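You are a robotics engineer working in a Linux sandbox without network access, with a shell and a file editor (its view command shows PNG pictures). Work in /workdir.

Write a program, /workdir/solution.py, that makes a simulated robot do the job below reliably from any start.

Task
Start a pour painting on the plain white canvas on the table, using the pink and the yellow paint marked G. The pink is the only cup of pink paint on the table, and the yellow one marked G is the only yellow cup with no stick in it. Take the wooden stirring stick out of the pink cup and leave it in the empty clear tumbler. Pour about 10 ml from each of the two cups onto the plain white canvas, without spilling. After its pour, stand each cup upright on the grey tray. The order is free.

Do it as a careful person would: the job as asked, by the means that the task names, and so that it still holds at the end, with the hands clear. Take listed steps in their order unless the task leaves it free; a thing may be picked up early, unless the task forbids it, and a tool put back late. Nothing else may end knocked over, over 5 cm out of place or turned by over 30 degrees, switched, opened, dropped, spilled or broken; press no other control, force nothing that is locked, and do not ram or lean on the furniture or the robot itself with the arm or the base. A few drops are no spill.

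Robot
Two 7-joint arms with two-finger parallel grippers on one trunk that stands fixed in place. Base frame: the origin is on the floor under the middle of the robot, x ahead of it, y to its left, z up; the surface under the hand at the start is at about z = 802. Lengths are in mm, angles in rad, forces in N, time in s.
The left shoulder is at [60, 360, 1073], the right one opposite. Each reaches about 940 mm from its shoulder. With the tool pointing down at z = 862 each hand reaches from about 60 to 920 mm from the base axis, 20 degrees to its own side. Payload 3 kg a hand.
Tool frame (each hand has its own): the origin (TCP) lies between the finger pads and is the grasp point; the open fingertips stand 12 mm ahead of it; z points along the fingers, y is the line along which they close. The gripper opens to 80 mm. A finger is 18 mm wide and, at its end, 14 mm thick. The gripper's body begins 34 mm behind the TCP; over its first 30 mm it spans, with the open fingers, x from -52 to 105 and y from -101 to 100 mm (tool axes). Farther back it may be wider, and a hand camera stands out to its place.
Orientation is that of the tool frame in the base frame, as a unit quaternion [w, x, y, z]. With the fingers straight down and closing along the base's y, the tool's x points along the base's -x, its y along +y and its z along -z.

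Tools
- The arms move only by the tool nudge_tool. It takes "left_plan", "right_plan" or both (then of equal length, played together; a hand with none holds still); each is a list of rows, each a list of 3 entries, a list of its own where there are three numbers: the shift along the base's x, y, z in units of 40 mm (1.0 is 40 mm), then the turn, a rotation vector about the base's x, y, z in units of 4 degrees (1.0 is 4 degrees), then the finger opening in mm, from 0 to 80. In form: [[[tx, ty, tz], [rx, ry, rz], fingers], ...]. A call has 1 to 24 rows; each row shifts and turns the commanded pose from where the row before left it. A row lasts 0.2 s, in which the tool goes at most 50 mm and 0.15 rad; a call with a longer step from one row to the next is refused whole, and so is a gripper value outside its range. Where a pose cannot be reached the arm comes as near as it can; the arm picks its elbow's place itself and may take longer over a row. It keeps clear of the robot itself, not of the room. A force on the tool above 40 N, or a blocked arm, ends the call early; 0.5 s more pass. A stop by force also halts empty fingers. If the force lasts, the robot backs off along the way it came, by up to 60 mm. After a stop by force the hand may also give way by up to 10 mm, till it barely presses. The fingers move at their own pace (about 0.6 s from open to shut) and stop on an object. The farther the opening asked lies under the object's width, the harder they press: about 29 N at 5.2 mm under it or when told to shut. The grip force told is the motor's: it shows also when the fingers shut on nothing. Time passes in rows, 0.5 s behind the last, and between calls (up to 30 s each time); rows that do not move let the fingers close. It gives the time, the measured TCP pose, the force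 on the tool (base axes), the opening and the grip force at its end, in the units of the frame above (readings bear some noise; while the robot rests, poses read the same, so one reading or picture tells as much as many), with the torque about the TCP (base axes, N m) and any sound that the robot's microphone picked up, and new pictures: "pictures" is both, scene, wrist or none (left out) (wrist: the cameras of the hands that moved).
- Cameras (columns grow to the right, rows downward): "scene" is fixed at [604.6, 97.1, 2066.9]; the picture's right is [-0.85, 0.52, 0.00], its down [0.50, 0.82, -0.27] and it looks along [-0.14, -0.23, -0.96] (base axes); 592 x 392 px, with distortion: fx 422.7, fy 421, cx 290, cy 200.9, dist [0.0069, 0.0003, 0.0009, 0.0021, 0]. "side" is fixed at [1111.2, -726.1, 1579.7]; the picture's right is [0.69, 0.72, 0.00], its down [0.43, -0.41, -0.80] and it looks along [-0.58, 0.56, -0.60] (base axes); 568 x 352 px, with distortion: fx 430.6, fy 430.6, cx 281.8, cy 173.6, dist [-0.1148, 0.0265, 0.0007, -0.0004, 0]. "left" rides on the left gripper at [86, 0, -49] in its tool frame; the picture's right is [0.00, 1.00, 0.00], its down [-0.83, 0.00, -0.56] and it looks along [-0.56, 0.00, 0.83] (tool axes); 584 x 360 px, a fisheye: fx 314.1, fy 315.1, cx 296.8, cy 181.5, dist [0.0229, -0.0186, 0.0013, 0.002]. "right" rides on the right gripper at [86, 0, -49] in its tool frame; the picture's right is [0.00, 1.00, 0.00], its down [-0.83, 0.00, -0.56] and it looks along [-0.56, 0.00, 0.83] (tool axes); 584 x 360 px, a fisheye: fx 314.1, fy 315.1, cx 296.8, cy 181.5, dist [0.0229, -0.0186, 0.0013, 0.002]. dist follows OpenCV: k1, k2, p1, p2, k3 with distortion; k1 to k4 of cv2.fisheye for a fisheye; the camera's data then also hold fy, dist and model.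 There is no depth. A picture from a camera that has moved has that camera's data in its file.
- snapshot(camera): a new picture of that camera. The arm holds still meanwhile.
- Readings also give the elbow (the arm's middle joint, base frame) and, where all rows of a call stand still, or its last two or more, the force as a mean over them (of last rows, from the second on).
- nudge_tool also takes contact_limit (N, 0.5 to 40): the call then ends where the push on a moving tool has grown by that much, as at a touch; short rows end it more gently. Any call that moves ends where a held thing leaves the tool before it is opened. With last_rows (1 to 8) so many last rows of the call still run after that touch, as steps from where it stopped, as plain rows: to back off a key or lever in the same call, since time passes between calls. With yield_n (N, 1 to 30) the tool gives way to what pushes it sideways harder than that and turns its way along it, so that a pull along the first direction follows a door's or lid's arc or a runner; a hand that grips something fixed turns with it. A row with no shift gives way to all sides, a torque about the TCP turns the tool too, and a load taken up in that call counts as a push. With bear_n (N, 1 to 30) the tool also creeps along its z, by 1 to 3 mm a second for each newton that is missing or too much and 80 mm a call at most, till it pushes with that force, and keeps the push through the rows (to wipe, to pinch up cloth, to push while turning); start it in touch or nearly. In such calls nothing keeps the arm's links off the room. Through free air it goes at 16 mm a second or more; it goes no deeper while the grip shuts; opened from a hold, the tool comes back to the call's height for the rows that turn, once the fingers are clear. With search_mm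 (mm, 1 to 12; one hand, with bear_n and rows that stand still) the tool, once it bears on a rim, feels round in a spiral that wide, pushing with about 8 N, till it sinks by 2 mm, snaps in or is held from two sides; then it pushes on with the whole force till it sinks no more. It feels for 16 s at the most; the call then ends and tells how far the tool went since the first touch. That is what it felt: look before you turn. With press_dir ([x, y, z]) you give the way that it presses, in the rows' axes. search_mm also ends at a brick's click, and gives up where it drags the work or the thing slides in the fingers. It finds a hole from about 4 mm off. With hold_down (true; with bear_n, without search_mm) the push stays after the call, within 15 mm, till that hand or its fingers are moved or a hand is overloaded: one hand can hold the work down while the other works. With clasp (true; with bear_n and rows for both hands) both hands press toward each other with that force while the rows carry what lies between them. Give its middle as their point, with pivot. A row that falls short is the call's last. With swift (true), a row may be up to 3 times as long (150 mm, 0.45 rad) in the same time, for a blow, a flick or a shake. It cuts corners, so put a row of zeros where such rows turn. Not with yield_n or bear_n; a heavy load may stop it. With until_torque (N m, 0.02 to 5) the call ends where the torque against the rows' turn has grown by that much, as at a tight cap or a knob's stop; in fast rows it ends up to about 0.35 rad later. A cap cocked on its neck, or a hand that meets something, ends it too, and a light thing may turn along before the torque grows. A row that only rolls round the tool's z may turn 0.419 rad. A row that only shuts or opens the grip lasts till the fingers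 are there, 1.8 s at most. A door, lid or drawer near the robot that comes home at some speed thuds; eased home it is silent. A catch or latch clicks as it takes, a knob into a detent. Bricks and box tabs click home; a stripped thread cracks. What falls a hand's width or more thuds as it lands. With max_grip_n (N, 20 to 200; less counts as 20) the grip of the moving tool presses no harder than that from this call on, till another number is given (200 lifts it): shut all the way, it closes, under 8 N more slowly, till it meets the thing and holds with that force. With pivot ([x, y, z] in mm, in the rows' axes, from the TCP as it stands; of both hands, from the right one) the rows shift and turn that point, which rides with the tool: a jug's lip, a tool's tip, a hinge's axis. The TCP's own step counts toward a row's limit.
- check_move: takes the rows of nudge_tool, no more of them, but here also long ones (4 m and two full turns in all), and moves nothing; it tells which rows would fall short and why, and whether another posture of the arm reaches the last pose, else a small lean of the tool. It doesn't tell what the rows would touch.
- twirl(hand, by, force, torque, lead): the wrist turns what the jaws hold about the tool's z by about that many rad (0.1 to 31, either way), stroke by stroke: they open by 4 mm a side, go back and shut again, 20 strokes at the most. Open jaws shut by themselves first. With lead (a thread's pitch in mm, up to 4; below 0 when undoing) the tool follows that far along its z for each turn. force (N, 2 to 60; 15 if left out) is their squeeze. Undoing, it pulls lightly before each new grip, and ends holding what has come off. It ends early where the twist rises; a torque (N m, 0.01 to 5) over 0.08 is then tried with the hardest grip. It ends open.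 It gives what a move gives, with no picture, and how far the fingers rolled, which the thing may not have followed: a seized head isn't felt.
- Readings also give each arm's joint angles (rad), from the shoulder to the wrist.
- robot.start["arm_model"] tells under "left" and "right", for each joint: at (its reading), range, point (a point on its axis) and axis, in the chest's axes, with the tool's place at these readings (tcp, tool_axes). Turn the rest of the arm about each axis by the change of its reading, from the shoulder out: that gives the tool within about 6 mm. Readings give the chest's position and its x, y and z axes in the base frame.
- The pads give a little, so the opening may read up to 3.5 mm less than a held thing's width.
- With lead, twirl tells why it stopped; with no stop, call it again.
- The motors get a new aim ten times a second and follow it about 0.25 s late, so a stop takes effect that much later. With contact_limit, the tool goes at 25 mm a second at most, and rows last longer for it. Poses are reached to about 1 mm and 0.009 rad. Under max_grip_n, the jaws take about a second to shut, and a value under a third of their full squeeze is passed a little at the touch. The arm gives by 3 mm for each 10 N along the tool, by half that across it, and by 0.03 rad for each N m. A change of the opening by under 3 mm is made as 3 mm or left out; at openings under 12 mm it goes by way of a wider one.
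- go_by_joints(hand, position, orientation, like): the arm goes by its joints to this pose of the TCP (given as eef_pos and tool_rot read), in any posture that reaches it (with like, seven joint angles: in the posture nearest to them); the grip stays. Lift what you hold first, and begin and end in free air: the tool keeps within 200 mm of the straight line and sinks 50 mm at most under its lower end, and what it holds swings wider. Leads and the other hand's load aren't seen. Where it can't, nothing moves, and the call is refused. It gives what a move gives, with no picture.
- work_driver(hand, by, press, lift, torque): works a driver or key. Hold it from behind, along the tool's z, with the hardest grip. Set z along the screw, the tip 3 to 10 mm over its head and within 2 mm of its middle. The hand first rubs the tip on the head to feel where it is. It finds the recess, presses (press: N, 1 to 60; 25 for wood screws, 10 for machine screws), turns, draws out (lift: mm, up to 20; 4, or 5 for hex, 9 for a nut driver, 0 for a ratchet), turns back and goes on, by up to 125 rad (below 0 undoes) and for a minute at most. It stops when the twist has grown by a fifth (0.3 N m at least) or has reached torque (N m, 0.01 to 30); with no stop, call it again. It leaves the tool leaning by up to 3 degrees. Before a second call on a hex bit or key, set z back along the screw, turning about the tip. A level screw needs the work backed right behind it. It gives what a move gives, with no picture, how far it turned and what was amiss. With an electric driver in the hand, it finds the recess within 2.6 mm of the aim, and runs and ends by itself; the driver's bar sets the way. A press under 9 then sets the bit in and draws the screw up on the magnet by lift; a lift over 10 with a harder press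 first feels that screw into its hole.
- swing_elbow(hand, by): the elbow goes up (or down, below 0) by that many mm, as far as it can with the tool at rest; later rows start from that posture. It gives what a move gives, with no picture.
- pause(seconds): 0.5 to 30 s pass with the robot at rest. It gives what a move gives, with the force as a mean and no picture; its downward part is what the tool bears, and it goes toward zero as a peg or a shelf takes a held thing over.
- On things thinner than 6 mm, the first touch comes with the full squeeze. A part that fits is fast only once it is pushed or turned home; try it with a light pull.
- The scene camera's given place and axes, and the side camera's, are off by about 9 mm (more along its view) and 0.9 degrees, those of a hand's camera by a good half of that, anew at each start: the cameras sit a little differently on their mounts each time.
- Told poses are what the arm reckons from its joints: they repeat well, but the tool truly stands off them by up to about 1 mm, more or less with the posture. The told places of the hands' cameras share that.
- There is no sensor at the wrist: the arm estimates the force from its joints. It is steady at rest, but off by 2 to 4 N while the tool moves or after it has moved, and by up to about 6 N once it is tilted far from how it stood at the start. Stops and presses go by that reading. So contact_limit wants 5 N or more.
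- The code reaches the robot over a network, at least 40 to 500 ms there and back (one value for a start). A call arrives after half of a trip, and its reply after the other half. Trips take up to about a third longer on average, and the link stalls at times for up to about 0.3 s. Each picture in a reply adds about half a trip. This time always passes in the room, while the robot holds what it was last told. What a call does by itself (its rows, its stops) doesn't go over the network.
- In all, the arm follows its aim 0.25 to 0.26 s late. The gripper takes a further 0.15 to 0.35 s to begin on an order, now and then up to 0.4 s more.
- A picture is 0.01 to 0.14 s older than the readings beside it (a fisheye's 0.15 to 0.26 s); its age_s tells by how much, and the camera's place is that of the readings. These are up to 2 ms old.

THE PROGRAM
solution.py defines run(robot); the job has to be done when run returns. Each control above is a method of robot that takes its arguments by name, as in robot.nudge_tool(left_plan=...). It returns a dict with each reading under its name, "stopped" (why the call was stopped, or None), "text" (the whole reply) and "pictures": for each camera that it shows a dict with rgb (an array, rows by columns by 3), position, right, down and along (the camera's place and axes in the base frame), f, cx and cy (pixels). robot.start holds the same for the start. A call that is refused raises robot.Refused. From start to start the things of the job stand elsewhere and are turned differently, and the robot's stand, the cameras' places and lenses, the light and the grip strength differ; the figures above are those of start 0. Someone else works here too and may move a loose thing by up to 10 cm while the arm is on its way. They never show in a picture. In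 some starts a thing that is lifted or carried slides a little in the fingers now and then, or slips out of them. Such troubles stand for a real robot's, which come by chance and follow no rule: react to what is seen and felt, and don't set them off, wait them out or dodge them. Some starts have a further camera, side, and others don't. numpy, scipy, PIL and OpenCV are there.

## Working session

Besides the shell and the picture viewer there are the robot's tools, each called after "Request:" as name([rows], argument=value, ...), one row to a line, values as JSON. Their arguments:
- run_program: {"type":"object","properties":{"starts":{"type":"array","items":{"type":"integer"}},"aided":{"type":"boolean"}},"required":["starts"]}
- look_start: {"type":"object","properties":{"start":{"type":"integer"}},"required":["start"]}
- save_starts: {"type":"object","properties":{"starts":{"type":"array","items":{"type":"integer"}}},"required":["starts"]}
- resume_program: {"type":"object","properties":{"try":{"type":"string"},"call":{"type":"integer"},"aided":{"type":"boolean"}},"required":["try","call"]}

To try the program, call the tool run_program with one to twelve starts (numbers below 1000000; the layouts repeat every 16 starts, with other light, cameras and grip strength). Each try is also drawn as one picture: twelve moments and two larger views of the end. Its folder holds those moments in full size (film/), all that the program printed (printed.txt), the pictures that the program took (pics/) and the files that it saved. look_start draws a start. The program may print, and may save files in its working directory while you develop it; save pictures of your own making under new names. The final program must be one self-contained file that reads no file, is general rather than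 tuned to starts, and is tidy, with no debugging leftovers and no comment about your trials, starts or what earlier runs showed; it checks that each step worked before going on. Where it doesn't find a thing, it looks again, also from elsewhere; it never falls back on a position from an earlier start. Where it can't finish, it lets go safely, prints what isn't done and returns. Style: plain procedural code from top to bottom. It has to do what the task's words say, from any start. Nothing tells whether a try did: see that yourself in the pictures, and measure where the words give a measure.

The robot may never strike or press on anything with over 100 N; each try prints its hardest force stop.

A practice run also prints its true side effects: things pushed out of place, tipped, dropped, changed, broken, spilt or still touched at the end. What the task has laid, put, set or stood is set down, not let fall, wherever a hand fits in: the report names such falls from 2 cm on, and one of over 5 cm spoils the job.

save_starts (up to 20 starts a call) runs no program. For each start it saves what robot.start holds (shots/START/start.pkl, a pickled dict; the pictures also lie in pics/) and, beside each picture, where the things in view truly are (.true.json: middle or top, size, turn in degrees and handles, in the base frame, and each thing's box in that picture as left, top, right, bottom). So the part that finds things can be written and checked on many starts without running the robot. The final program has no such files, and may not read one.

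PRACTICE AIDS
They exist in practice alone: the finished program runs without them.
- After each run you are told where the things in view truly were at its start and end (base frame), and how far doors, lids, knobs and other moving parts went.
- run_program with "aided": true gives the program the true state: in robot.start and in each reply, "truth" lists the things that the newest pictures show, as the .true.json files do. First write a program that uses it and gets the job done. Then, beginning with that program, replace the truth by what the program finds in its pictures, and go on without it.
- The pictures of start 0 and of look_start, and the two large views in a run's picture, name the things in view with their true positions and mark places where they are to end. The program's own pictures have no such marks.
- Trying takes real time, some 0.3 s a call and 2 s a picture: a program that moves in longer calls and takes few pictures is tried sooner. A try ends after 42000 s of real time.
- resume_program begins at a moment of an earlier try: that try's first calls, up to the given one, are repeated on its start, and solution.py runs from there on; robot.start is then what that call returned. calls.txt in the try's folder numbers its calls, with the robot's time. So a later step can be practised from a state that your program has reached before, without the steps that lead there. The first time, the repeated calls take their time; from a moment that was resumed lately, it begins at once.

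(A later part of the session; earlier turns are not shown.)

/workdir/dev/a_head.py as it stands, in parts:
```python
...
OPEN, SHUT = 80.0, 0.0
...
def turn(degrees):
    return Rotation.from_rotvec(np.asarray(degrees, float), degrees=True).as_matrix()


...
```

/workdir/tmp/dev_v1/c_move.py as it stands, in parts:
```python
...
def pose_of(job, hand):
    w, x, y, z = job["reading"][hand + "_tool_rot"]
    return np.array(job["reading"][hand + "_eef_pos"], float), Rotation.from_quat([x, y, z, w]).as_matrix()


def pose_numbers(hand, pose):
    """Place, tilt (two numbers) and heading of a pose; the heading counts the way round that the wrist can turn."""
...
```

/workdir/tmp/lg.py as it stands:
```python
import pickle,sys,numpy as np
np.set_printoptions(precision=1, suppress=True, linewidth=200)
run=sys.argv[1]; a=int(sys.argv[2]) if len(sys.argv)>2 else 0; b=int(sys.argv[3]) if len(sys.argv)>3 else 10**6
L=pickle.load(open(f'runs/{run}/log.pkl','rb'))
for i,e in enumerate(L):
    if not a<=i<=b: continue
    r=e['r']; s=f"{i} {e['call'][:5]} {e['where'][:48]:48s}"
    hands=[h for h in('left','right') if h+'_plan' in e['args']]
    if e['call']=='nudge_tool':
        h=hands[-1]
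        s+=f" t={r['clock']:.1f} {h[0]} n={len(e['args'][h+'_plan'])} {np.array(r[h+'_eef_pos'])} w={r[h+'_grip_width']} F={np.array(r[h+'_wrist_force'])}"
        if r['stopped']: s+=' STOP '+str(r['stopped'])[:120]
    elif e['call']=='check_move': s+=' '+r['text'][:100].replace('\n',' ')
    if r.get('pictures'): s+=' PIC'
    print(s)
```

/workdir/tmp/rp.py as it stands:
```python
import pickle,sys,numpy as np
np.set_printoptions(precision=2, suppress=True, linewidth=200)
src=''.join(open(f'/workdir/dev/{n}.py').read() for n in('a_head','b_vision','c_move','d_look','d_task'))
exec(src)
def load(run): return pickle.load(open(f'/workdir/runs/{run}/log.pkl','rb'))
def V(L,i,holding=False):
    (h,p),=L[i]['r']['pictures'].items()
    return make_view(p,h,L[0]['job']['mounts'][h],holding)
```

Request:
run_program(starts=[0,2,3,9], aided=true)

```text
start 0: the program ran to its end; ended at 368 s after 220 calls; force stops 0; side effects: none; picture: runs/013_start0/film.png
truly, at the start (base frame, mm): pink-tipped cup-g stirring stick middle [443.0, -267.0, 853.0], turned -12.0 degrees; plastic tumbler middle [337.0, -426.0, 836.0], turned 18.0 degrees; paint cup middle [459.0, -270.0, 836.0], turned -90.0 degrees; white canvas middle [842.0, -7.0, 868.0], turned -91.0 degrees; drip tray middle [326.0, -6.0, 811.0], turned -87.0 degrees; paint cup middle [344.0, 341.0, 835.0], turned -45.0 degrees; orange-tipped cup-g stirring stick middle [634.0, 73.0, 856.0], turned 99.0 degrees; paint cup middle [631.0, 89.0, 837.0], turned -90.0 degrees; yellow-tipped cup-p stirring stick middle [644.0, 249.0, 854.0], turned 36.0 degrees; paper cup middle [724.0, 138.0, 831.0], turned -58.0 degrees; paper cup middle [714.0, 66.0, 831.0], turned -82.0 degrees;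 paint cup middle [656.0, 258.0, 837.0], turned -90.0 degrees; orange-tipped cup-p stirring stick middle [660.0, 337.0, 854.0], turned -150.0 degrees; paper cup middle [731.0, 294.0, 831.0], turned -70.0 degrees; paint cup middle [647.0, 330.0, 837.0], turned -90.0 degrees; orange-tipped cup-a stirring stick middle [625.0, -361.0, 856.0], turned -108.0 degrees
truly, at the end (base frame, mm): pink-tipped cup-g stirring stick middle [323.0, -426.0, 848.0], turned -11.0 degrees; plastic tumbler middle [337.0, -426.0, 836.0], turned 18.0 degrees; paint cup middle [359.0, -85.0, 839.0], turned -102.0 degrees; white canvas middle [842.0, -7.0, 868.0], turned -91.0 degrees; drip tray middle [326.0, -6.0, 811.0], turned -87.0 degrees; paint cup middle [352.0, 74.0, 839.0], turned -28.0 degrees; orange-tipped cup-a stirring stick middle [625.0, -361.0, 856.0], turned -108.0 degrees; orange-tipped cup-p stirring stick middle [660.0, 337.0, 854.0], turned -150.0 degrees; yellow-tipped cup-a stirring stick middle [635.0, -448.0, 856.0], turned -114.0 degrees; paint cup middle [620.0, -377.0, 837.0], turned -90.0 degrees; plastic tumbler middle [631.0, 410.0, 838.0], turned -90.0 degrees; yellow-tipped cup-p stirring stick middle [644.0, 249.0, 854.0], turned 36.0 degrees; paint cup middle [647.0, 330.0, 837.0], turned -90.0 degrees; paint cup middle [628.0, -463.0, 837.0], turned -90.0 degrees; teal-tipped stirring stick middle [734.0, 415.0, 848.0], turned -129.0 degrees; paint cup middle [656.0, 258.0, 837.0], turned -90.0 degrees

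start 2: the program ran to its end; ended at 373 s after 220 calls; force stops 0; side effects: none; picture: runs/013_start2/film.png
truly, at the start (base frame, mm): pink-tipped cup-g stirring stick middle [443.0, -217.0, 853.0], turned -12.0 degrees; plastic tumbler middle [436.0, -366.0, 836.0], turned 108.0 degrees; paint cup middle [459.0, -220.0, 836.0], turned -90.0 degrees; white canvas middle [842.0, 43.0, 868.0], turned -91.0 degrees; drip tray middle [340.0, 40.0, 811.0], turned -90.0 degrees; paint cup middle [540.0, 450.0, 837.0], turned 5.0 degrees; orange-tipped cup-a stirring stick middle [625.0, -311.0, 856.0], turned -108.0 degrees; yellow-tipped cup-l stirring stick middle [644.0, -142.0, 854.0], turned -147.0 degrees; paint cup middle [620.0, -327.0, 837.0], turned -90.0 degrees; paint cup middle [632.0, -150.0, 837.0], turned -90.0 degrees; orange-tipped cup-l stirring stick middle [616.0, -79.0, 854.0], turned -9.0 degrees; orange-tipped cup-g stirring stick middle [634.0, 122.0, 856.0], turned 99.0 degrees; yellow-tipped cup-a stirring stick middle [635.0, -398.0, 856.0], turned -114.0 degrees; yellow-tipped cup-p stirring stick middle [644.0, 299.0, 854.0], turned 36.0 degrees; paint cup middle [631.0, 139.0, 837.0], turned -90.0 degrees; paint cup middle [631.0, -81.0, 837.0], turned -90.0 degrees
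truly, at the end (base frame, mm): pink-tipped cup-g stirring stick middle [423.0, -363.0, 845.0], turned -14.0 degrees; plastic tumbler middle [436.0, -366.0, 836.0], turned 108.0 degrees; paint cup middle [370.0, -41.0, 839.0], turned -95.0 degrees; white canvas middle [842.0, 43.0, 868.0], turned -91.0 degrees; drip tray middle [340.0, 40.0, 811.0], turned -90.0 degrees; paint cup middle [366.0, 118.0, 839.0], turned -169.0 degrees; yellow-tipped cup-a stirring stick middle [635.0, -398.0, 856.0], turned -114.0 degrees; orange-tipped cup-a stirring stick middle [625.0, -311.0, 856.0], turned -108.0 degrees; orange-tipped cup-p stirring stick middle [660.0, 387.0, 854.0], turned -150.0 degrees; yellow-tipped cup-p stirring stick middle [644.0, 299.0, 854.0], turned 36.0 degrees; paint cup middle [620.0, -327.0, 837.0], turned -90.0 degrees; paint cup middle [628.0, -413.0, 837.0], turned -90.0 degrees; paint cup middle [647.0, 380.0, 837.0], turned -90.0 degrees; paint cup middle [656.0, 308.0, 837.0], turned -90.0 degrees; plastic tumbler middle [631.0, 460.0, 838.0], turned -90.0 degrees; teal-tipped stirring stick middle [734.0, 465.0, 848.0], turned -129.0 degrees

start 3: the program ran to its end; ended at 379 s after 225 calls; force stops 0; side effects: none; picture: runs/013_start3/film.png
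truly, at the start (base frame, mm): pink-tipped cup-g stirring stick middle [493.0, -317.0, 853.0], turned -12.0 degrees; plastic tumbler middle [403.0, -405.0, 836.0], turned -124.0 degrees; paint cup middle [509.0, -320.0, 836.0], turned -90.0 degrees; white canvas middle [892.0, -57.0, 868.0], turned -91.0 degrees; drip tray middle [390.0, -60.0, 811.0], turned -90.0 degrees; paint cup middle [306.0, 204.0, 835.0], turned -58.0 degrees; orange-tipped cup-g stirring stick middle [684.0, 23.0, 856.0], turned 99.0 degrees; paint cup middle [681.0, 39.0, 837.0], turned -90.0 degrees; orange-tipped cup-a stirring stick middle [675.0, -411.0, 856.0], turned -108.0 degrees; yellow-tipped cup-p stirring stick middle [694.0, 199.0, 854.0], turned 36.0 degrees; yellow-tipped cup-l stirring stick middle [694.0, -242.0, 854.0], turned -147.0 degrees; orange-tipped cup-l stirring stick middle [666.0, -179.0, 854.0], turned -9.0 degrees; paper cup middle [764.0, 16.0, 831.0], turned -82.0 degrees; paint cup middle [670.0, -427.0, 837.0], turned -90.0 degrees; paint cup middle [682.0, -250.0, 837.0], turned -90.0 degrees
truly, at the end (base frame, mm): pink-tipped cup-g stirring stick middle [391.0, -397.0, 848.0], turned -13.0 degrees; plastic tumbler middle [403.0, -405.0, 836.0], turned -124.0 degrees; paint cup middle [419.0, -141.0, 839.0], turned -109.0 degrees; white canvas middle [892.0, -57.0, 868.0], turned -91.0 degrees; drip tray middle [390.0, -60.0, 811.0], turned -90.0 degrees; paint cup middle [421.0, 21.0, 839.0], turned -24.0 degrees; orange-tipped cup-a stirring stick middle [675.0, -411.0, 856.0], turned -108.0 degrees; orange-tipped cup-p stirring stick middle [710.0, 287.0, 854.0], turned -150.0 degrees; plastic tumbler middle [681.0, 360.0, 838.0], turned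 -90.0 degrees; paint cup middle [670.0, -427.0, 837.0], turned -90.0 degrees; yellow-tipped cup-a stirring stick middle [685.0, -498.0, 856.0], turned -114.0 degrees; yellow-tipped cup-l stirring stick middle [694.0, -242.0, 854.0], turned -147.0 degrees; paint cup middle [697.0, 280.0, 837.0], turned -90.0 degrees; paint cup middle [682.0, -250.0, 837.0], turned -90.0 degrees; yellow-tipped cup-p stirring stick middle [694.0, 199.0, 854.0], turned 36.0 degrees; teal-tipped stirring stick middle [784.0, 365.0, 848.0], turned -129.0 degrees

start 9: the program ran to its end; ended at 589 s after 465 calls; force stops 0; side effects: stick G pink was dropped, not set down; picture: runs/013_start9/film.png
truly, at the start (base frame, mm): pink-tipped cup-g stirring stick middle [443.0, -167.0, 853.0], turned -12.0 degrees; plastic tumbler middle [248.0, -253.0, 836.0], turned 141.0 degrees; paint cup middle [459.0, -170.0, 836.0], turned -90.0 degrees; white canvas middle [842.0, 93.0, 868.0], turned -91.0 degrees; drip tray middle [340.0, 90.0, 811.0], turned -90.0 degrees; paint cup middle [419.0, 332.0, 835.0], turned 159.0 degrees; orange-tipped cup-a stirring stick middle [625.0, -261.0, 856.0], turned -108.0 degrees; paint cup middle [620.0, -277.0, 837.0], turned -90.0 degrees; yellow-tipped cup-a stirring stick middle [635.0, -348.0, 856.0], turned -114.0 degrees; orange-tipped cup-g stirring stick middle [634.0, 172.0, 856.0], turned 99.0 degrees; paint cup middle [628.0, -363.0, 837.0], turned -90.0 degrees; yellow-tipped cup-l stirring stick middle [644.0, -92.0, 854.0], turned -147.0 degrees; paint cup middle [631.0, 189.0, 837.0], turned -90.0 degrees; paint cup middle [632.0, -100.0, 837.0], turned -90.0 degrees; paper cup middle [725.0, -213.0, 831.0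], turned -90.0 degrees; orange-tipped cup-l stirring stick middle [616.0, -29.0, 854.0], turned -9.0 degrees
truly, at the end (base frame, mm): pink-tipped cup-g stirring stick middle [615.0, 25.0, 803.0], turned 169.0 degrees; plastic tumbler middle [248.0, -253.0, 836.0], turned 141.0 degrees; paint cup middle [370.0, 10.0, 839.0], turned -95.0 degrees; white canvas middle [842.0, 93.0, 868.0], turned -91.0 degrees; drip tray middle [340.0, 90.0, 811.0], turned -90.0 degrees; paint cup middle [369.0, 167.0, 839.0], turned 170.0 degrees; yellow-tipped cup-a stirring stick middle [635.0, -348.0, 856.0], turned -114.0 degrees; yellow-tipped cup-p stirring stick middle [644.0, 349.0, 854.0], turned 36.0 degrees; orange-tipped cup-p stirring stick middle [660.0, 437.0, 854.0], turned -150.0 degrees; orange-tipped cup-a stirring stick middle [625.0, -261.0, 856.0], turned -108.0 degrees; paint cup middle [628.0, -363.0, 837.0], turned -90.0 degrees; paint cup middle [656.0, 358.0, 837.0], turned -90.0 degrees; paint cup middle [647.0, 430.0, 837.0], turned -90.0 degrees; paint cup middle [620.0, -277.0, 837.0], turned -90.0 degrees; paper cup middle [731.0, 394.0, 831.0], turned -70.0 degrees; plastic tumbler middle [631.0, 510.0, 838.0], turned -90.0 degrees
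```

```bash
cd /workdir; for s in 0 2 3 9; do echo "== $s"; tail -n +2 runs/013_start$s/out.txt | grep -v " 0.0$" | cut -c1-150 | tr '\n' ';' | sed 's/;\(pink\|yellow\)/|/g'; echo; done; python3 tmp/lg.py 013_start9 27 62 | cut -c1-150 | grep -v take_view
```

```text
== 0
stick 0.79 [ 413.1 -259.5  901.2] [ 0.5 -0.1 -0.8];stick 0.89 [ 412.4 -260.6  899.2] [ 0.5 -0.1 -0.8];slant 33.66370404570769 35.5;below [(0.7083629965782166, array([ 336.5, -426. ,  871. ]))] [ 338. -426.  871.];stick done True;slab canvas 0.83 0.84 [ 2.4 -0.1  0. ]| 69.0 2.4 1.5| 70.5 2.4 3.91| 72.0 2.4 5.5| 73.5 2.4 7.58| 75.0 2.2 9.6;slab tray 0.81 0.83 [0.4 2.9 0. ];down at [ 0.5 -0.4 -1.1] [-0.7, -0.3, -1.3];slab canvas 0.65 0.63 [ 2.4 -0.1  0. ]| 72.0 2.4 0.06| 73.5 2.4 1.77| 75.0 2.4 4.29| 76.5 2.4 6.31| 78.0 2.4 8.3| 79.5 1.5 9.49;slab tray 0.79 0.78 [0.4 0.4 0. ];down at [ 0.3 -0.   0.1] [0.7, 1.4, 4.3];{'pouring about 10 ml of pink onto the canvas', 'standing the yellow cup on the tray', 'standing the pink cup on the tray', 'pouring about 10 ml of ye;
== 2
stick 0.8 [ 413.4 -210.1  902.3] [ 0.5 -0.1 -0.9];stick 0.87 [ 413.1 -211.3  900.8] [ 0.5 -0.1 -0.8];slant 32.191874909117054 35.5;below [(0.6478934288024902, array([ 435.5, -366. ,  871. ]))] [ 437.  -366.8  871. ];stick done True;slab canvas 0.85 0.85 [-0.1  2.4  0. ]| 69.0 2.4 1.81| 70.5 2.4 4.27| 72.0 2.4 6.03| 73.5 2.4 7.93| 75.0 1.9 9.51;slab tray 0.85 0.85 [0.4 0.4 0. ];down at [ 0.3  0.  -0.5] [1.0, -1.5, -1.0];slab canvas 0.65 0.65 [-0.1 -0.1  0. ]| 72.0 2.4 0.99| 73.5 2.4 2.66| 75.0 2.4 4.62| 76.5 2.4 6.16| 78.0 2.4 8.28| 79.5 1.5 9.58;slab tray 0.8 0.79 [2.9 0.4 0. ];down at [-0.3  0.4 -2.7] [0.8, -0.3, 1.7];{'pouring about 10 ml of pink onto the canvas', 'standing the yellow cup on the tray', 'pouring about 10 ml of yellow onto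 the canvas', 'standing the ;
== 3
stick 0.79 [ 463.3 -309.5  900. ] [ 0.5 -0.1 -0.8];stick 0.9 [ 461.8 -309.8  899.6] [ 0.5 -0.1 -0.8];slant 33.33735001914205 35.5;below [(0.7363581657409668, array([ 401.8, -404.2,  871. ]))] [ 403.2 -404.2  871. ];stick done True;slab canvas 0.85 0.85 [-0.1  2.4  0. ]| 72.0 2.4 1.37| 73.5 2.4 3.7| 75.0 2.4 5.88| 76.5 2.4 7.86| 78.0 1.9 9.42;slab tray 0.75 0.75 [0.4 0.4 0. ];down at [0.  0.5 1.3] [0.5, -0.3, -0.2];slab canvas 0.77 0.77 [-0.1 -0.1  0. ]| 75.0 2.4 3.52| 76.5 2.4 6.27| 78.0 2.4 7.79| 79.5 2.0 9.39| 81.0 0.8 10.27;slab tray 0.72 0.71 [ 0.4 -2.1  0. ];down at [ 0.2 -0.3  0.4] [-0.2, 1.7, -2.0];{'pouring about 10 ml of pink onto the canvas', 'pouring about 10 ml of yellow onto the canvas', 'standing the yellow cup on the tray', 'standing the ;
== 9
stick 0.79 [ 411.8 -160.3  900. ] [ 0.5 -0.1 -0.8];stick 0.88 [ 411.7 -161.6  900.4] [ 0.5 -0.1 -0.8];slant 32.56384187312997 36.0;slant 32.56384187312997 37.5;stick 0.35 [ 415.5 -191.1  895.6] [ 0.5  0.3 -0.8];stick 0.43 [ 415.8 -190.8  895.5] [ 0.5  0.3 -0.8];slant 36.96162778331828 None;slant 36.96162778331828 None;stick 0.56 [ 414.9 -190.   895.9] [ 0.5  0.3 -0.8];stick 0.76 [ 414.9 -189.6  900.2] [ 0.5  0.2 -0.8];stick 0.55 [ 413.7 -189.6  898.4] [ 0.5  0.2 -0.8];stick 0.77 [ 415.1 -189.9  901.1] [ 0.5  0.2 -0.8];stick done False;slab canvas 0.53 0.54 [-2.6 -0.1  0. ]| 72.0 2.4 0.02| 75.0 2.4 3.41| 76.5 2.4 5.9| 78.0 2.4 7.7| 79.5 2.1 9.53;slab tray 0.74 0.73 [-2.1  0.4  0. ];down at [0.1 0.2 2.2] [-0.3, 1.0, 0.5];slab canvas 0.55 0.55 [-2.6 -0.1  0. ]| 72.0 2.4 0.29| 73.5 2.4 2.27| 75.0 2.4 4.14| 76.5 2.4 6.0| 78.0 2.4 7.7| 79.5 2.1 9.29| 81.0 0.8 10.13;slab tray 0.76 0.77 [0.4 0.4 0. ];down at [-0.2  0.5 -0.8] [-2.7, -0.1, -0.2];{'standing the yellow cup on the tray', 'pouring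 about 10 ml of pink onto the canvas', 'standing the pink cup on the tray', 'pouring about 10 ml of ye;
27 nudge move<rise<take_stick<move_stick                  t=52.0 r n=6 [ 417.5 -162.8 1001.1] w=8.7 F=[ 0.8 -0.1  0.3]
28 check can_reach<choose<leave_stick<move_stick          right hand would fall short: row 3 (row 3: joint 2, 4 at its end (1 is at the shoulder); sho
29 check can_reach<choose<leave_stick<move_stick          right hand would fall short: row 3 (row 3: joint 2, 4 at its end (1 is at the shoulder); sho
30 check can_reach<choose<leave_stick<move_stick          right hand would fall short: row 3 (row 3: joint 2, 4 at its end (1 is at the shoulder); sho
31 check can_reach<choose<leave_stick<move_stick          right hand would fall short: row 3 (row 3: joint 2, 4 at its end (1 is at the shoulder); sho
32 check can_reach<choose<leave_stick<move_stick          right hand would fall short: row 3 (row 3: joint 2, 4 at its end (1 is at the shoulder); sho
33 check can_reach<choose<leave_stick<move_stick          right hand would fall short: row 3 (row 3: joint 2, 4 at its end (1 is at the shoulder); sho
34 check can_reach<choose<leave_stick<move_stick          right hand would fall short: row 3 (row 3: the arm would meet the robot's body; short by 110
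35 check can_reach<choose<leave_stick<move_stick          right hand would fall short: row 4 (row 4: joint 2, 4 at its end (1 is at the shoulder); sho
36 check can_reach<choose<leave_stick<move_stick          right hand would fall short: row 4 (row 4: the arm would meet the robot's body; short by 111
37 check can_reach<choose<leave_stick<move_stick          right hand would fall short: row 5 (row 5: joint 2, 4 at its end (1 is at the shoulder); sho
38 check can_reach<choose<leave_stick<move_stick          right hand would fall short: row 5 (row 5: joint 2, 4 at its end (1 is at the shoulder); sho
39 check can_reach<choose<leave_stick<move_stick          right hand would fall short: row 6 (row 6: joint 2, 4 at its end (1 is at the shoulder); sho
40 check can_reach<choose<leave_stick<move_stick          right hand would fall short: row 6 (row 6: joint 2, 4 at its end (1 is at the shoulder); sho
41 check can_reach<choose<leave_stick<move_stick          right hand would fall short: row 7 (row 7: joint 2, 4 at its end (1 is at the shoulder); sho
42 check can_reach<choose<leave_stick<move_stick          right hand would fall short: row 8 (row 8: joint 2, 4 at its end (1 is at the shoulder); sho
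43 check can_reach<choose<leave_stick<move_stick          right hand would fall short: row 8 (row 8: joint 2, 4 at its end (1 is at the shoulder); sho
44 check can_reach<choose<leave_stick<move_stick          right hand would fall short: row 9 (row 9: joint 2, 4 at its end (1 is at the shoulder); sho
45 check can_reach<choose<leave_stick<move_stick          right hand would fall short: row 9 (row 9: joint 2, 4 at its end (1 is at the shoulder); sho
46 check can_reach<choose<leave_stick<move_stick          right hand would fall short: row 10 (row 10: joint 2, 4 at its end (1 is at the shoulder); s
47 check can_reach<choose<leave_stick<move_stick          right hand would fall short: row 11 (row 11: joint 2, 4 at its end (1 is at the shoulder); s
48 check can_reach<choose<leave_stick<move_stick          right hand would fall short: row 3 (row 3: joint 2, 4 at its end (1 is at the shoulder); sho
49 check can_reach<choose<leave_stick<move_stick          right hand would fall short: row 3 (row 3: joint 2, 4 at its end (1 is at the shoulder); sho
50 check can_reach<choose<leave_stick<move_stick          right hand would fall short: row 3 (row 3: joint 2, 4 at its end (1 is at the shoulder); sho
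51 check can_reach<choose<leave_stick<move_stick          right hand would fall short: row 3 (row 3: joint 2, 4 at its end (1 is at the shoulder); sho
52 check can_reach<choose<leave_stick<move_stick          right hand would fall short: row 3 (row 3: joint 2, 4 at its end (1 is at the shoulder); sho
53 check can_reach<choose<leave_stick<move_stick          right hand would fall short: row 3 (row 3: joint 2, 4 at its end (1 is at the shoulder); sho
54 check can_reach<choose<leave_stick<move_stick          right hand would fall short: row 3 (row 3: the arm would meet the robot's body; short by 110
55 check can_reach<choose<leave_stick<move_stick          right hand would fall short: row 4 (row 4: joint 2, 4 at its end (1 is at the shoulder); sho
56 check can_reach<choose<leave_stick<move_stick          right hand would fall short: row 4 (row 4: the arm would meet the robot's body; short by 111
57 check can_reach<choose<leave_stick<move_stick          right hand would fall short: row 5 (row 5: joint 2, 4 at its end (1 is at the shoulder); sho
58 check can_reach<choose<leave_stick<move_stick          right hand would fall short: row 5 (row 5: joint 2, 4 at its end (1 is at the shoulder); sho
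59 check can_reach<choose<leave_stick<move_stick          right hand would fall short: row 6 (row 6: joint 2, 4 at its end (1 is at the shoulder); sho
60 check can_reach<choose<leave_stick<move_stick          right hand would fall short: row 6 (row 6: joint 2, 4 at its end (1 is at the shoulder); sho
61 check can_reach<choose<leave_stick<move_stick          right hand would fall short: row 7 (row 7: joint 2, 4 at its end (1 is at the shoulder); sho
62 check can_reach<choose<leave_stick<move_stick          right hand would fall short: row 8 (row 8: joint 2, 4 at its end (1 is at the shoulder); sho
```

```bash
cd /workdir && ls -l --time-style=full-iso runs/013_*/log.pkl runs/013_*/solution.py | cut -c25-; python3 tmp/lg.py 013_start9 12 300 | grep -v "check\|nudge take_view" | sed 's/<move_stick//; s/   */ /g' | cut -c1-170 | head -80
```

```text
 35060384 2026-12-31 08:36:36.108319935 +0000 runs/013_start0/log.pkl
    42500 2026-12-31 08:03:19.775929978 +0000 runs/013_start0/solution.py
 35063564 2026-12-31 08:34:59.604315865 +0000 runs/013_start2/log.pkl
    42500 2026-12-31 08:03:20.917232855 +0000 runs/013_start2/solution.py
 35713452 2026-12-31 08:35:42.696317683 +0000 runs/013_start3/log.pkl
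    42500 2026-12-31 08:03:21.569436521 +0000 runs/013_start3/solution.py
 61871859 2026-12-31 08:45:46.632343156 +0000 runs/013_start9/log.pkl
    42500 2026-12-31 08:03:21.949152333 +0000 runs/013_start9/solution.py
12 snaps survey<look_round PIC
13 nudge move<park t=29.4 l n=15 [ 599.7 370.3 1189.6] w=80.0 F=[-2.7 -0.6 -0.9]
14 nudge move<from_above<look_at t=31.9 r n=9 [ 286.3 -232. 991.4] w=80.0 F=[ 0.1 0.8 -0.1]
16 snaps take_view<from_above<look_at PIC
17 nudge move<from_above<look_at<take_stick t=35.1 r n=7 [ 495.9 -152.4 992.6] w=80.0 F=[-1.6 0.4 2. ]
19 snaps take_view<from_above<look_at<take_stick<move_sti PIC
20 nudge move<take_stick t=41.1 r n=21 [ 417.8 -161.4 1002.1] w=80.0 F=[-1.1 0. -0.5]
21 nudge move<take_stick t=42.6 r n=4 [ 417.6 -162. 940.7] w=80.0 F=[0.5 0.1 1.1]
23 snaps take_view<take_stick PIC
24 nudge move<take_stick t=45.5 r n=3 [ 417.4 -162. 921.3] w=35.6 F=[-1.2 0.2 0.1]
25 nudge move<take_stick t=47.9 r n=9 [ 417.7 -163. 891.3] w=35.6 F=[-0.7 0. -0.7]
26 nudge set_grip<take_stick t=50.2 r n=3 [ 417.5 -163. 891.4] w=8.7 F=[-2. 1.1 1.2]
27 nudge move<rise<take_stick t=52.0 r n=6 [ 417.5 -162.8 1001.1] w=8.7 F=[ 0.8 -0.1 0.3]
89 nudge move<leave_stick t=62.2 r n=4 [ 446. -171. 1000.2] w=8.7 F=[0.9 0.1 2.2]
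91 snaps take_view<leave_stick PIC
92 nudge move<from_above<look_at<leave_stick t=68.4 r n=22 [ 495.5 -153.1 992.7] w=8.7 F=[-0.5 0.9 -0.4]
94 snaps take_view<from_above<look_at<leave_stick<move_st PIC
95 nudge move<from_above<look_at<leave_stick t=71.4 r n=6 [ 495.6 -152.8 1142.3] w=8.7 F=[ 0.2 0.9 -0.4]
97 snaps take_view<from_above<look_at<leave_stick<move_st PIC
98 nudge survey<look_at<leave_stick t=77.2 l n=20 [ 640.9 419.7 1170. ] w=80.0 F=[-1.6 1.2 -0.5]
99 snaps survey<look_at<leave_stick PIC
100 nudge survey<look_at<leave_stick t=80.3 l n=11 [ 619. 170.4 1179.8] w=80.0 F=[-1.6 0.2 -1. ]
101 snaps survey<look_at<leave_stick PIC
102 nudge survey<look_at<leave_stick t=84.0 l n=14 [ 420.7 519.3 1149.9] w=80.0 F=[-2.4 0.4 -0.1]
103 snaps survey<look_at<leave_stick PIC
104 nudge survey<look_at<leave_stick t=87.3 l n=12 [ 429.3 219.8 1150.7] w=80.0 F=[-1.1 0.3 -2.4]
105 snaps survey<look_at<leave_stick PIC
106 nudge survey<look_at<leave_stick t=89.7 l n=8 [ 470.1 340. 1159.6] w=80.0 F=[-3.1 0.2 -0.2]
107 snaps survey<look_at<leave_stick PIC
109 nudge move<leave_stick t=92.4 r n=7 [ 466.9 -167.8 1001.1] w=8.7 F=[-0.5 1.6 0.7]
111 snaps take_view<leave_stick PIC
112 nudge move<from_above<look_at<leave_stick t=95.4 r n=6 [ 496.1 -153.2 991.5] w=8.7 F=[-1.5 1.1 0.9]
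114 snaps take_view<from_above<look_at<leave_stick<move_st PIC
115 nudge move<from_above<look_at<leave_stick t=98.4 r n=6 [ 496. -152.9 1143.3] w=8.7 F=[-0.3 0.8 1.1]
117 snaps take_view<from_above<look_at<leave_stick<move_st PIC
118 nudge survey<look_at<leave_stick t=102.2 l n=10 [ 640.5 419.9 1170.1] w=80.0 F=[-2.2 -0.5 -2.1]
119 snaps survey<look_at<leave_stick PIC
120 nudge survey<look_at<leave_stick t=105.2 l n=11 [ 619.8 169.8 1179.6] w=80.0 F=[-2.3 -0.4 -0.1]
121 snaps survey<look_at<leave_stick PIC
122 nudge survey<look_at<leave_stick t=108.9 l n=14 [ 419.7 520.3 1150.2] w=80.0 F=[-2.9 0.2 -0.8]
123 snaps survey<look_at<leave_stick PIC
124 nudge survey<look_at<leave_stick t=112.2 l n=12 [ 430.4 219.9 1150.3] w=80.0 F=[-2. -0.2 -2.6]
125 snaps survey<look_at<leave_stick PIC
126 nudge survey<look_at<leave_stick t=114.8 l n=8 [ 469.9 340.2 1159.8] w=80.0 F=[-3.9 0.6 -3.1]
127 snaps survey<look_at<leave_stick PIC
128 nudge move<from_above<look_at t=117.7 r n=9 [ 285. -231. 991.8] w=79.8 F=[-1.2 1.5 0.2]
130 snaps take_view<from_above<look_at PIC
131 nudge move<from_above<look_at<take_stick t=120.9 r n=7 [ 496. -152.8 992.9] w=79.8 F=[-0.8 0.7 0.6]
133 snaps take_view<from_above<look_at<take_stick<move_sti PIC
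134 nudge move<take_stick t=125.3 r n=13 [ 459.2 -170.5 997.1] w=79.8 F=[ 0.4 0.3 -0.1]
135 nudge move<take_stick t=128.6 r n=13 [ 422. -188.8 1001.4] w=79.8 F=[1. 1.7 0. ]
136 nudge move<take_stick t=130.0 r n=4 [ 421.4 -188.1 937. ] w=79.8 F=[-0.3 -0.3 1.1]
138 snaps take_view<take_stick PIC
139 nudge move<take_stick t=132.6 r n=3 [ 421.3 -187.7 916.6] w=42.6 F=[-1. 0.1 1.2]
140 nudge move<take_stick t=134.9 r n=8 [ 422. -187.9 886.3] w=35.6 F=[-0.1 -1.4 1.6]
141 nudge set_grip<take_stick t=137.1 r n=3 [ 422. -187.9 886.4] w=8.7 F=[-0.8 0. 2.1]
142 nudge move<rise<take_stick t=139.2 r n=6 [ 422.2 -187.8 1000.7] w=8.7 F=[0.4 1. 0.6]
204 nudge move<leave_stick t=150.0 r n=7 [ 446. -171. 1001.5] w=8.7 F=[-1.3 1.3 0.1]
206 snaps take_view<leave_stick PIC
207 nudge move<from_above<look_at<leave_stick t=156.2 r n=22 [ 498.1 -152.6 990.7] w=8.7 F=[-1.9 0.8 1.8]
209 snaps take_view<from_above<look_at<leave_stick<move_st PIC
210 nudge move<from_above<look_at<leave_stick t=159.2 r n=6 [ 497. -152.8 1142.5] w=8.7 F=[-1.7 -0.2 0.1]
212 snaps take_view<from_above<look_at<leave_stick<move_st PIC
213 nudge survey<look_at<leave_stick t=163.0 l n=10 [ 640. 419.6 1170.1] w=80.0 F=[-2.4 0.4 -0.6]
214 snaps survey<look_at<leave_stick PIC
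215 nudge survey<look_at<leave_stick t=166.1 l n=11 [ 619.7 170.1 1180.3] w=80.0 F=[-2. 0.5 -0.5]
216 snaps survey<look_at<leave_stick PIC
217 nudge survey<look_at<leave_stick t=169.7 l n=14 [ 420. 520.2 1149.1] w=80.0 F=[-1.5 0. -1.4]
218 snaps survey<look_at<leave_stick PIC
219 nudge survey<look_at<leave_stick t=173.0 l n=12 [ 430.1 219.9 1150.4] w=80.0 F=[-3.8 -0.2 -1.6]
220 snaps survey<look_at<leave_stick PIC
221 nudge survey<look_at<leave_stick t=175.5 l n=8 [ 469.9 340. 1159.7] w=80.0 F=[-2.1 2.2 -1.9]
222 snaps survey<look_at<leave_stick PIC
224 nudge move<leave_stick t=178.7 r n=7 [ 466.9 -167.8 1001.6] w=8.7 F=[0.7 1.3 2.5]
226 snaps take_view<leave_stick PIC
227 nudge move<from_above<look_at<leave_stick t=181.7 r n=6 [ 496.8 -152.8 991.7] w=8.7 F=[-1.2 0.8 0.3]
229 snaps take_view<from_above<look_at<leave_stick<move_st PIC
230 nudge move<from_above<look_at<leave_stick t=184.7 r n=6 [ 496.7 -153.2 1142.6] w=8.7 F=[-1.6 1.8 -1.5]
232 snaps take_view<from_above<look_at<leave_stick<move_st PIC
233 nudge survey<look_at<leave_stick t=188.5 l n=10 [ 640. 419.7 1170.9] w=80.0 F=[-2. 0.4 0.3]
```

```bash
cd /workdir
cat > tmp/t1.py <<'EOF'
exec(open('tmp/rp.py').read())
L=load('013_start9')
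job={'reading':L[27]['r']}
print(L[27]['r']['right_joint angles'],L[27]['r']['right_elbow'])
for i in (28,29,31,34,36,39,43,47):
    p,R=pose_of(job,'right')
    for a,b,g in L[i]['args']['right_plan']:
        p=p+40*np.array(a); R=turn(4*np.array(b))@R
    print(len(L[i]['args']['right_plan']),pose_numbers('right',(p,R)),L[i]['r']['text'][28:])
EOF
python3 tmp/t1.py; ls shots/9/pics
```

```text
[0.501, -0.323, 0.002, 2.611, 0.003, 0.859, -2.44] [40.0, -369.9, 1399.2]
3 [ 220.93 -245.6   884.78   -0.     -6.56  164.8 ]  row 3 (row 3: joint 2, 4 at its end (1 is at the shoulder); short by 102.0 mm and 0.0 rad; another posture of the arm reaches the last pose)
3 [ 219.97 -252.66  884.78    0.     -6.56  179.8 ]  row 3 (row 3: joint 2, 4 at its end (1 is at the shoulder); short by 102.0 mm and 0.0 rad; another posture of the arm reaches the last pose)
3 [ 220.88 -259.72  884.78   -0.     -6.56  194.8 ]  row 3 (row 3: joint 2, 4 at its end (1 is at the shoulder); short by 107.0 mm and 0.0 rad; another posture of the arm reaches the last pose)
3 [ 233.69 -229.08  884.78   -0.     -6.56  119.8 ]  row 3 (row 3: the arm would meet the robot's body; short by 110.0 mm and 0.0 rad; another posture of the arm reaches the last pose)
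4 [ 240.28 -226.38  884.78    0.     -6.56  104.8 ]  row 4 (row 4: the arm would meet the robot's body; short by 111.0 mm and 0.0 rad; another posture of the arm reaches the last pose)
6 [ 260.97 -229.18  884.78    0.     -6.56   59.8 ]  row 6 (row 6: joint 2, 4 at its end (1 is at the shoulder); short by 107.0 mm and 0.0 rad; another posture of the arm reaches the last pose)
8 [ 274.53 -252.84  884.78    0.     -6.56   -0.2 ]  row 8 (row 8: joint 2, 4 at its end (1 is at the shoulder); short by 112.0 mm and 0.0 rad; another posture of the arm reaches the last pose)
11 [ 260.81 -276.42  884.78    0.     -6.56  -60.2 ]  row 11 (row 11: joint 2, 4 at its end (1 is at the shoulder); short by 114.0 mm and 0.0 rad; another posture of the arm reaches the last pose)
000_left.json
000_left.png
000_left.true.json
000_right.json
000_right.png
000_right.true.json
000_scene.json
000_scene.png
000_scene.true.json
000_side.json
000_side.png
000_side.true.json
```

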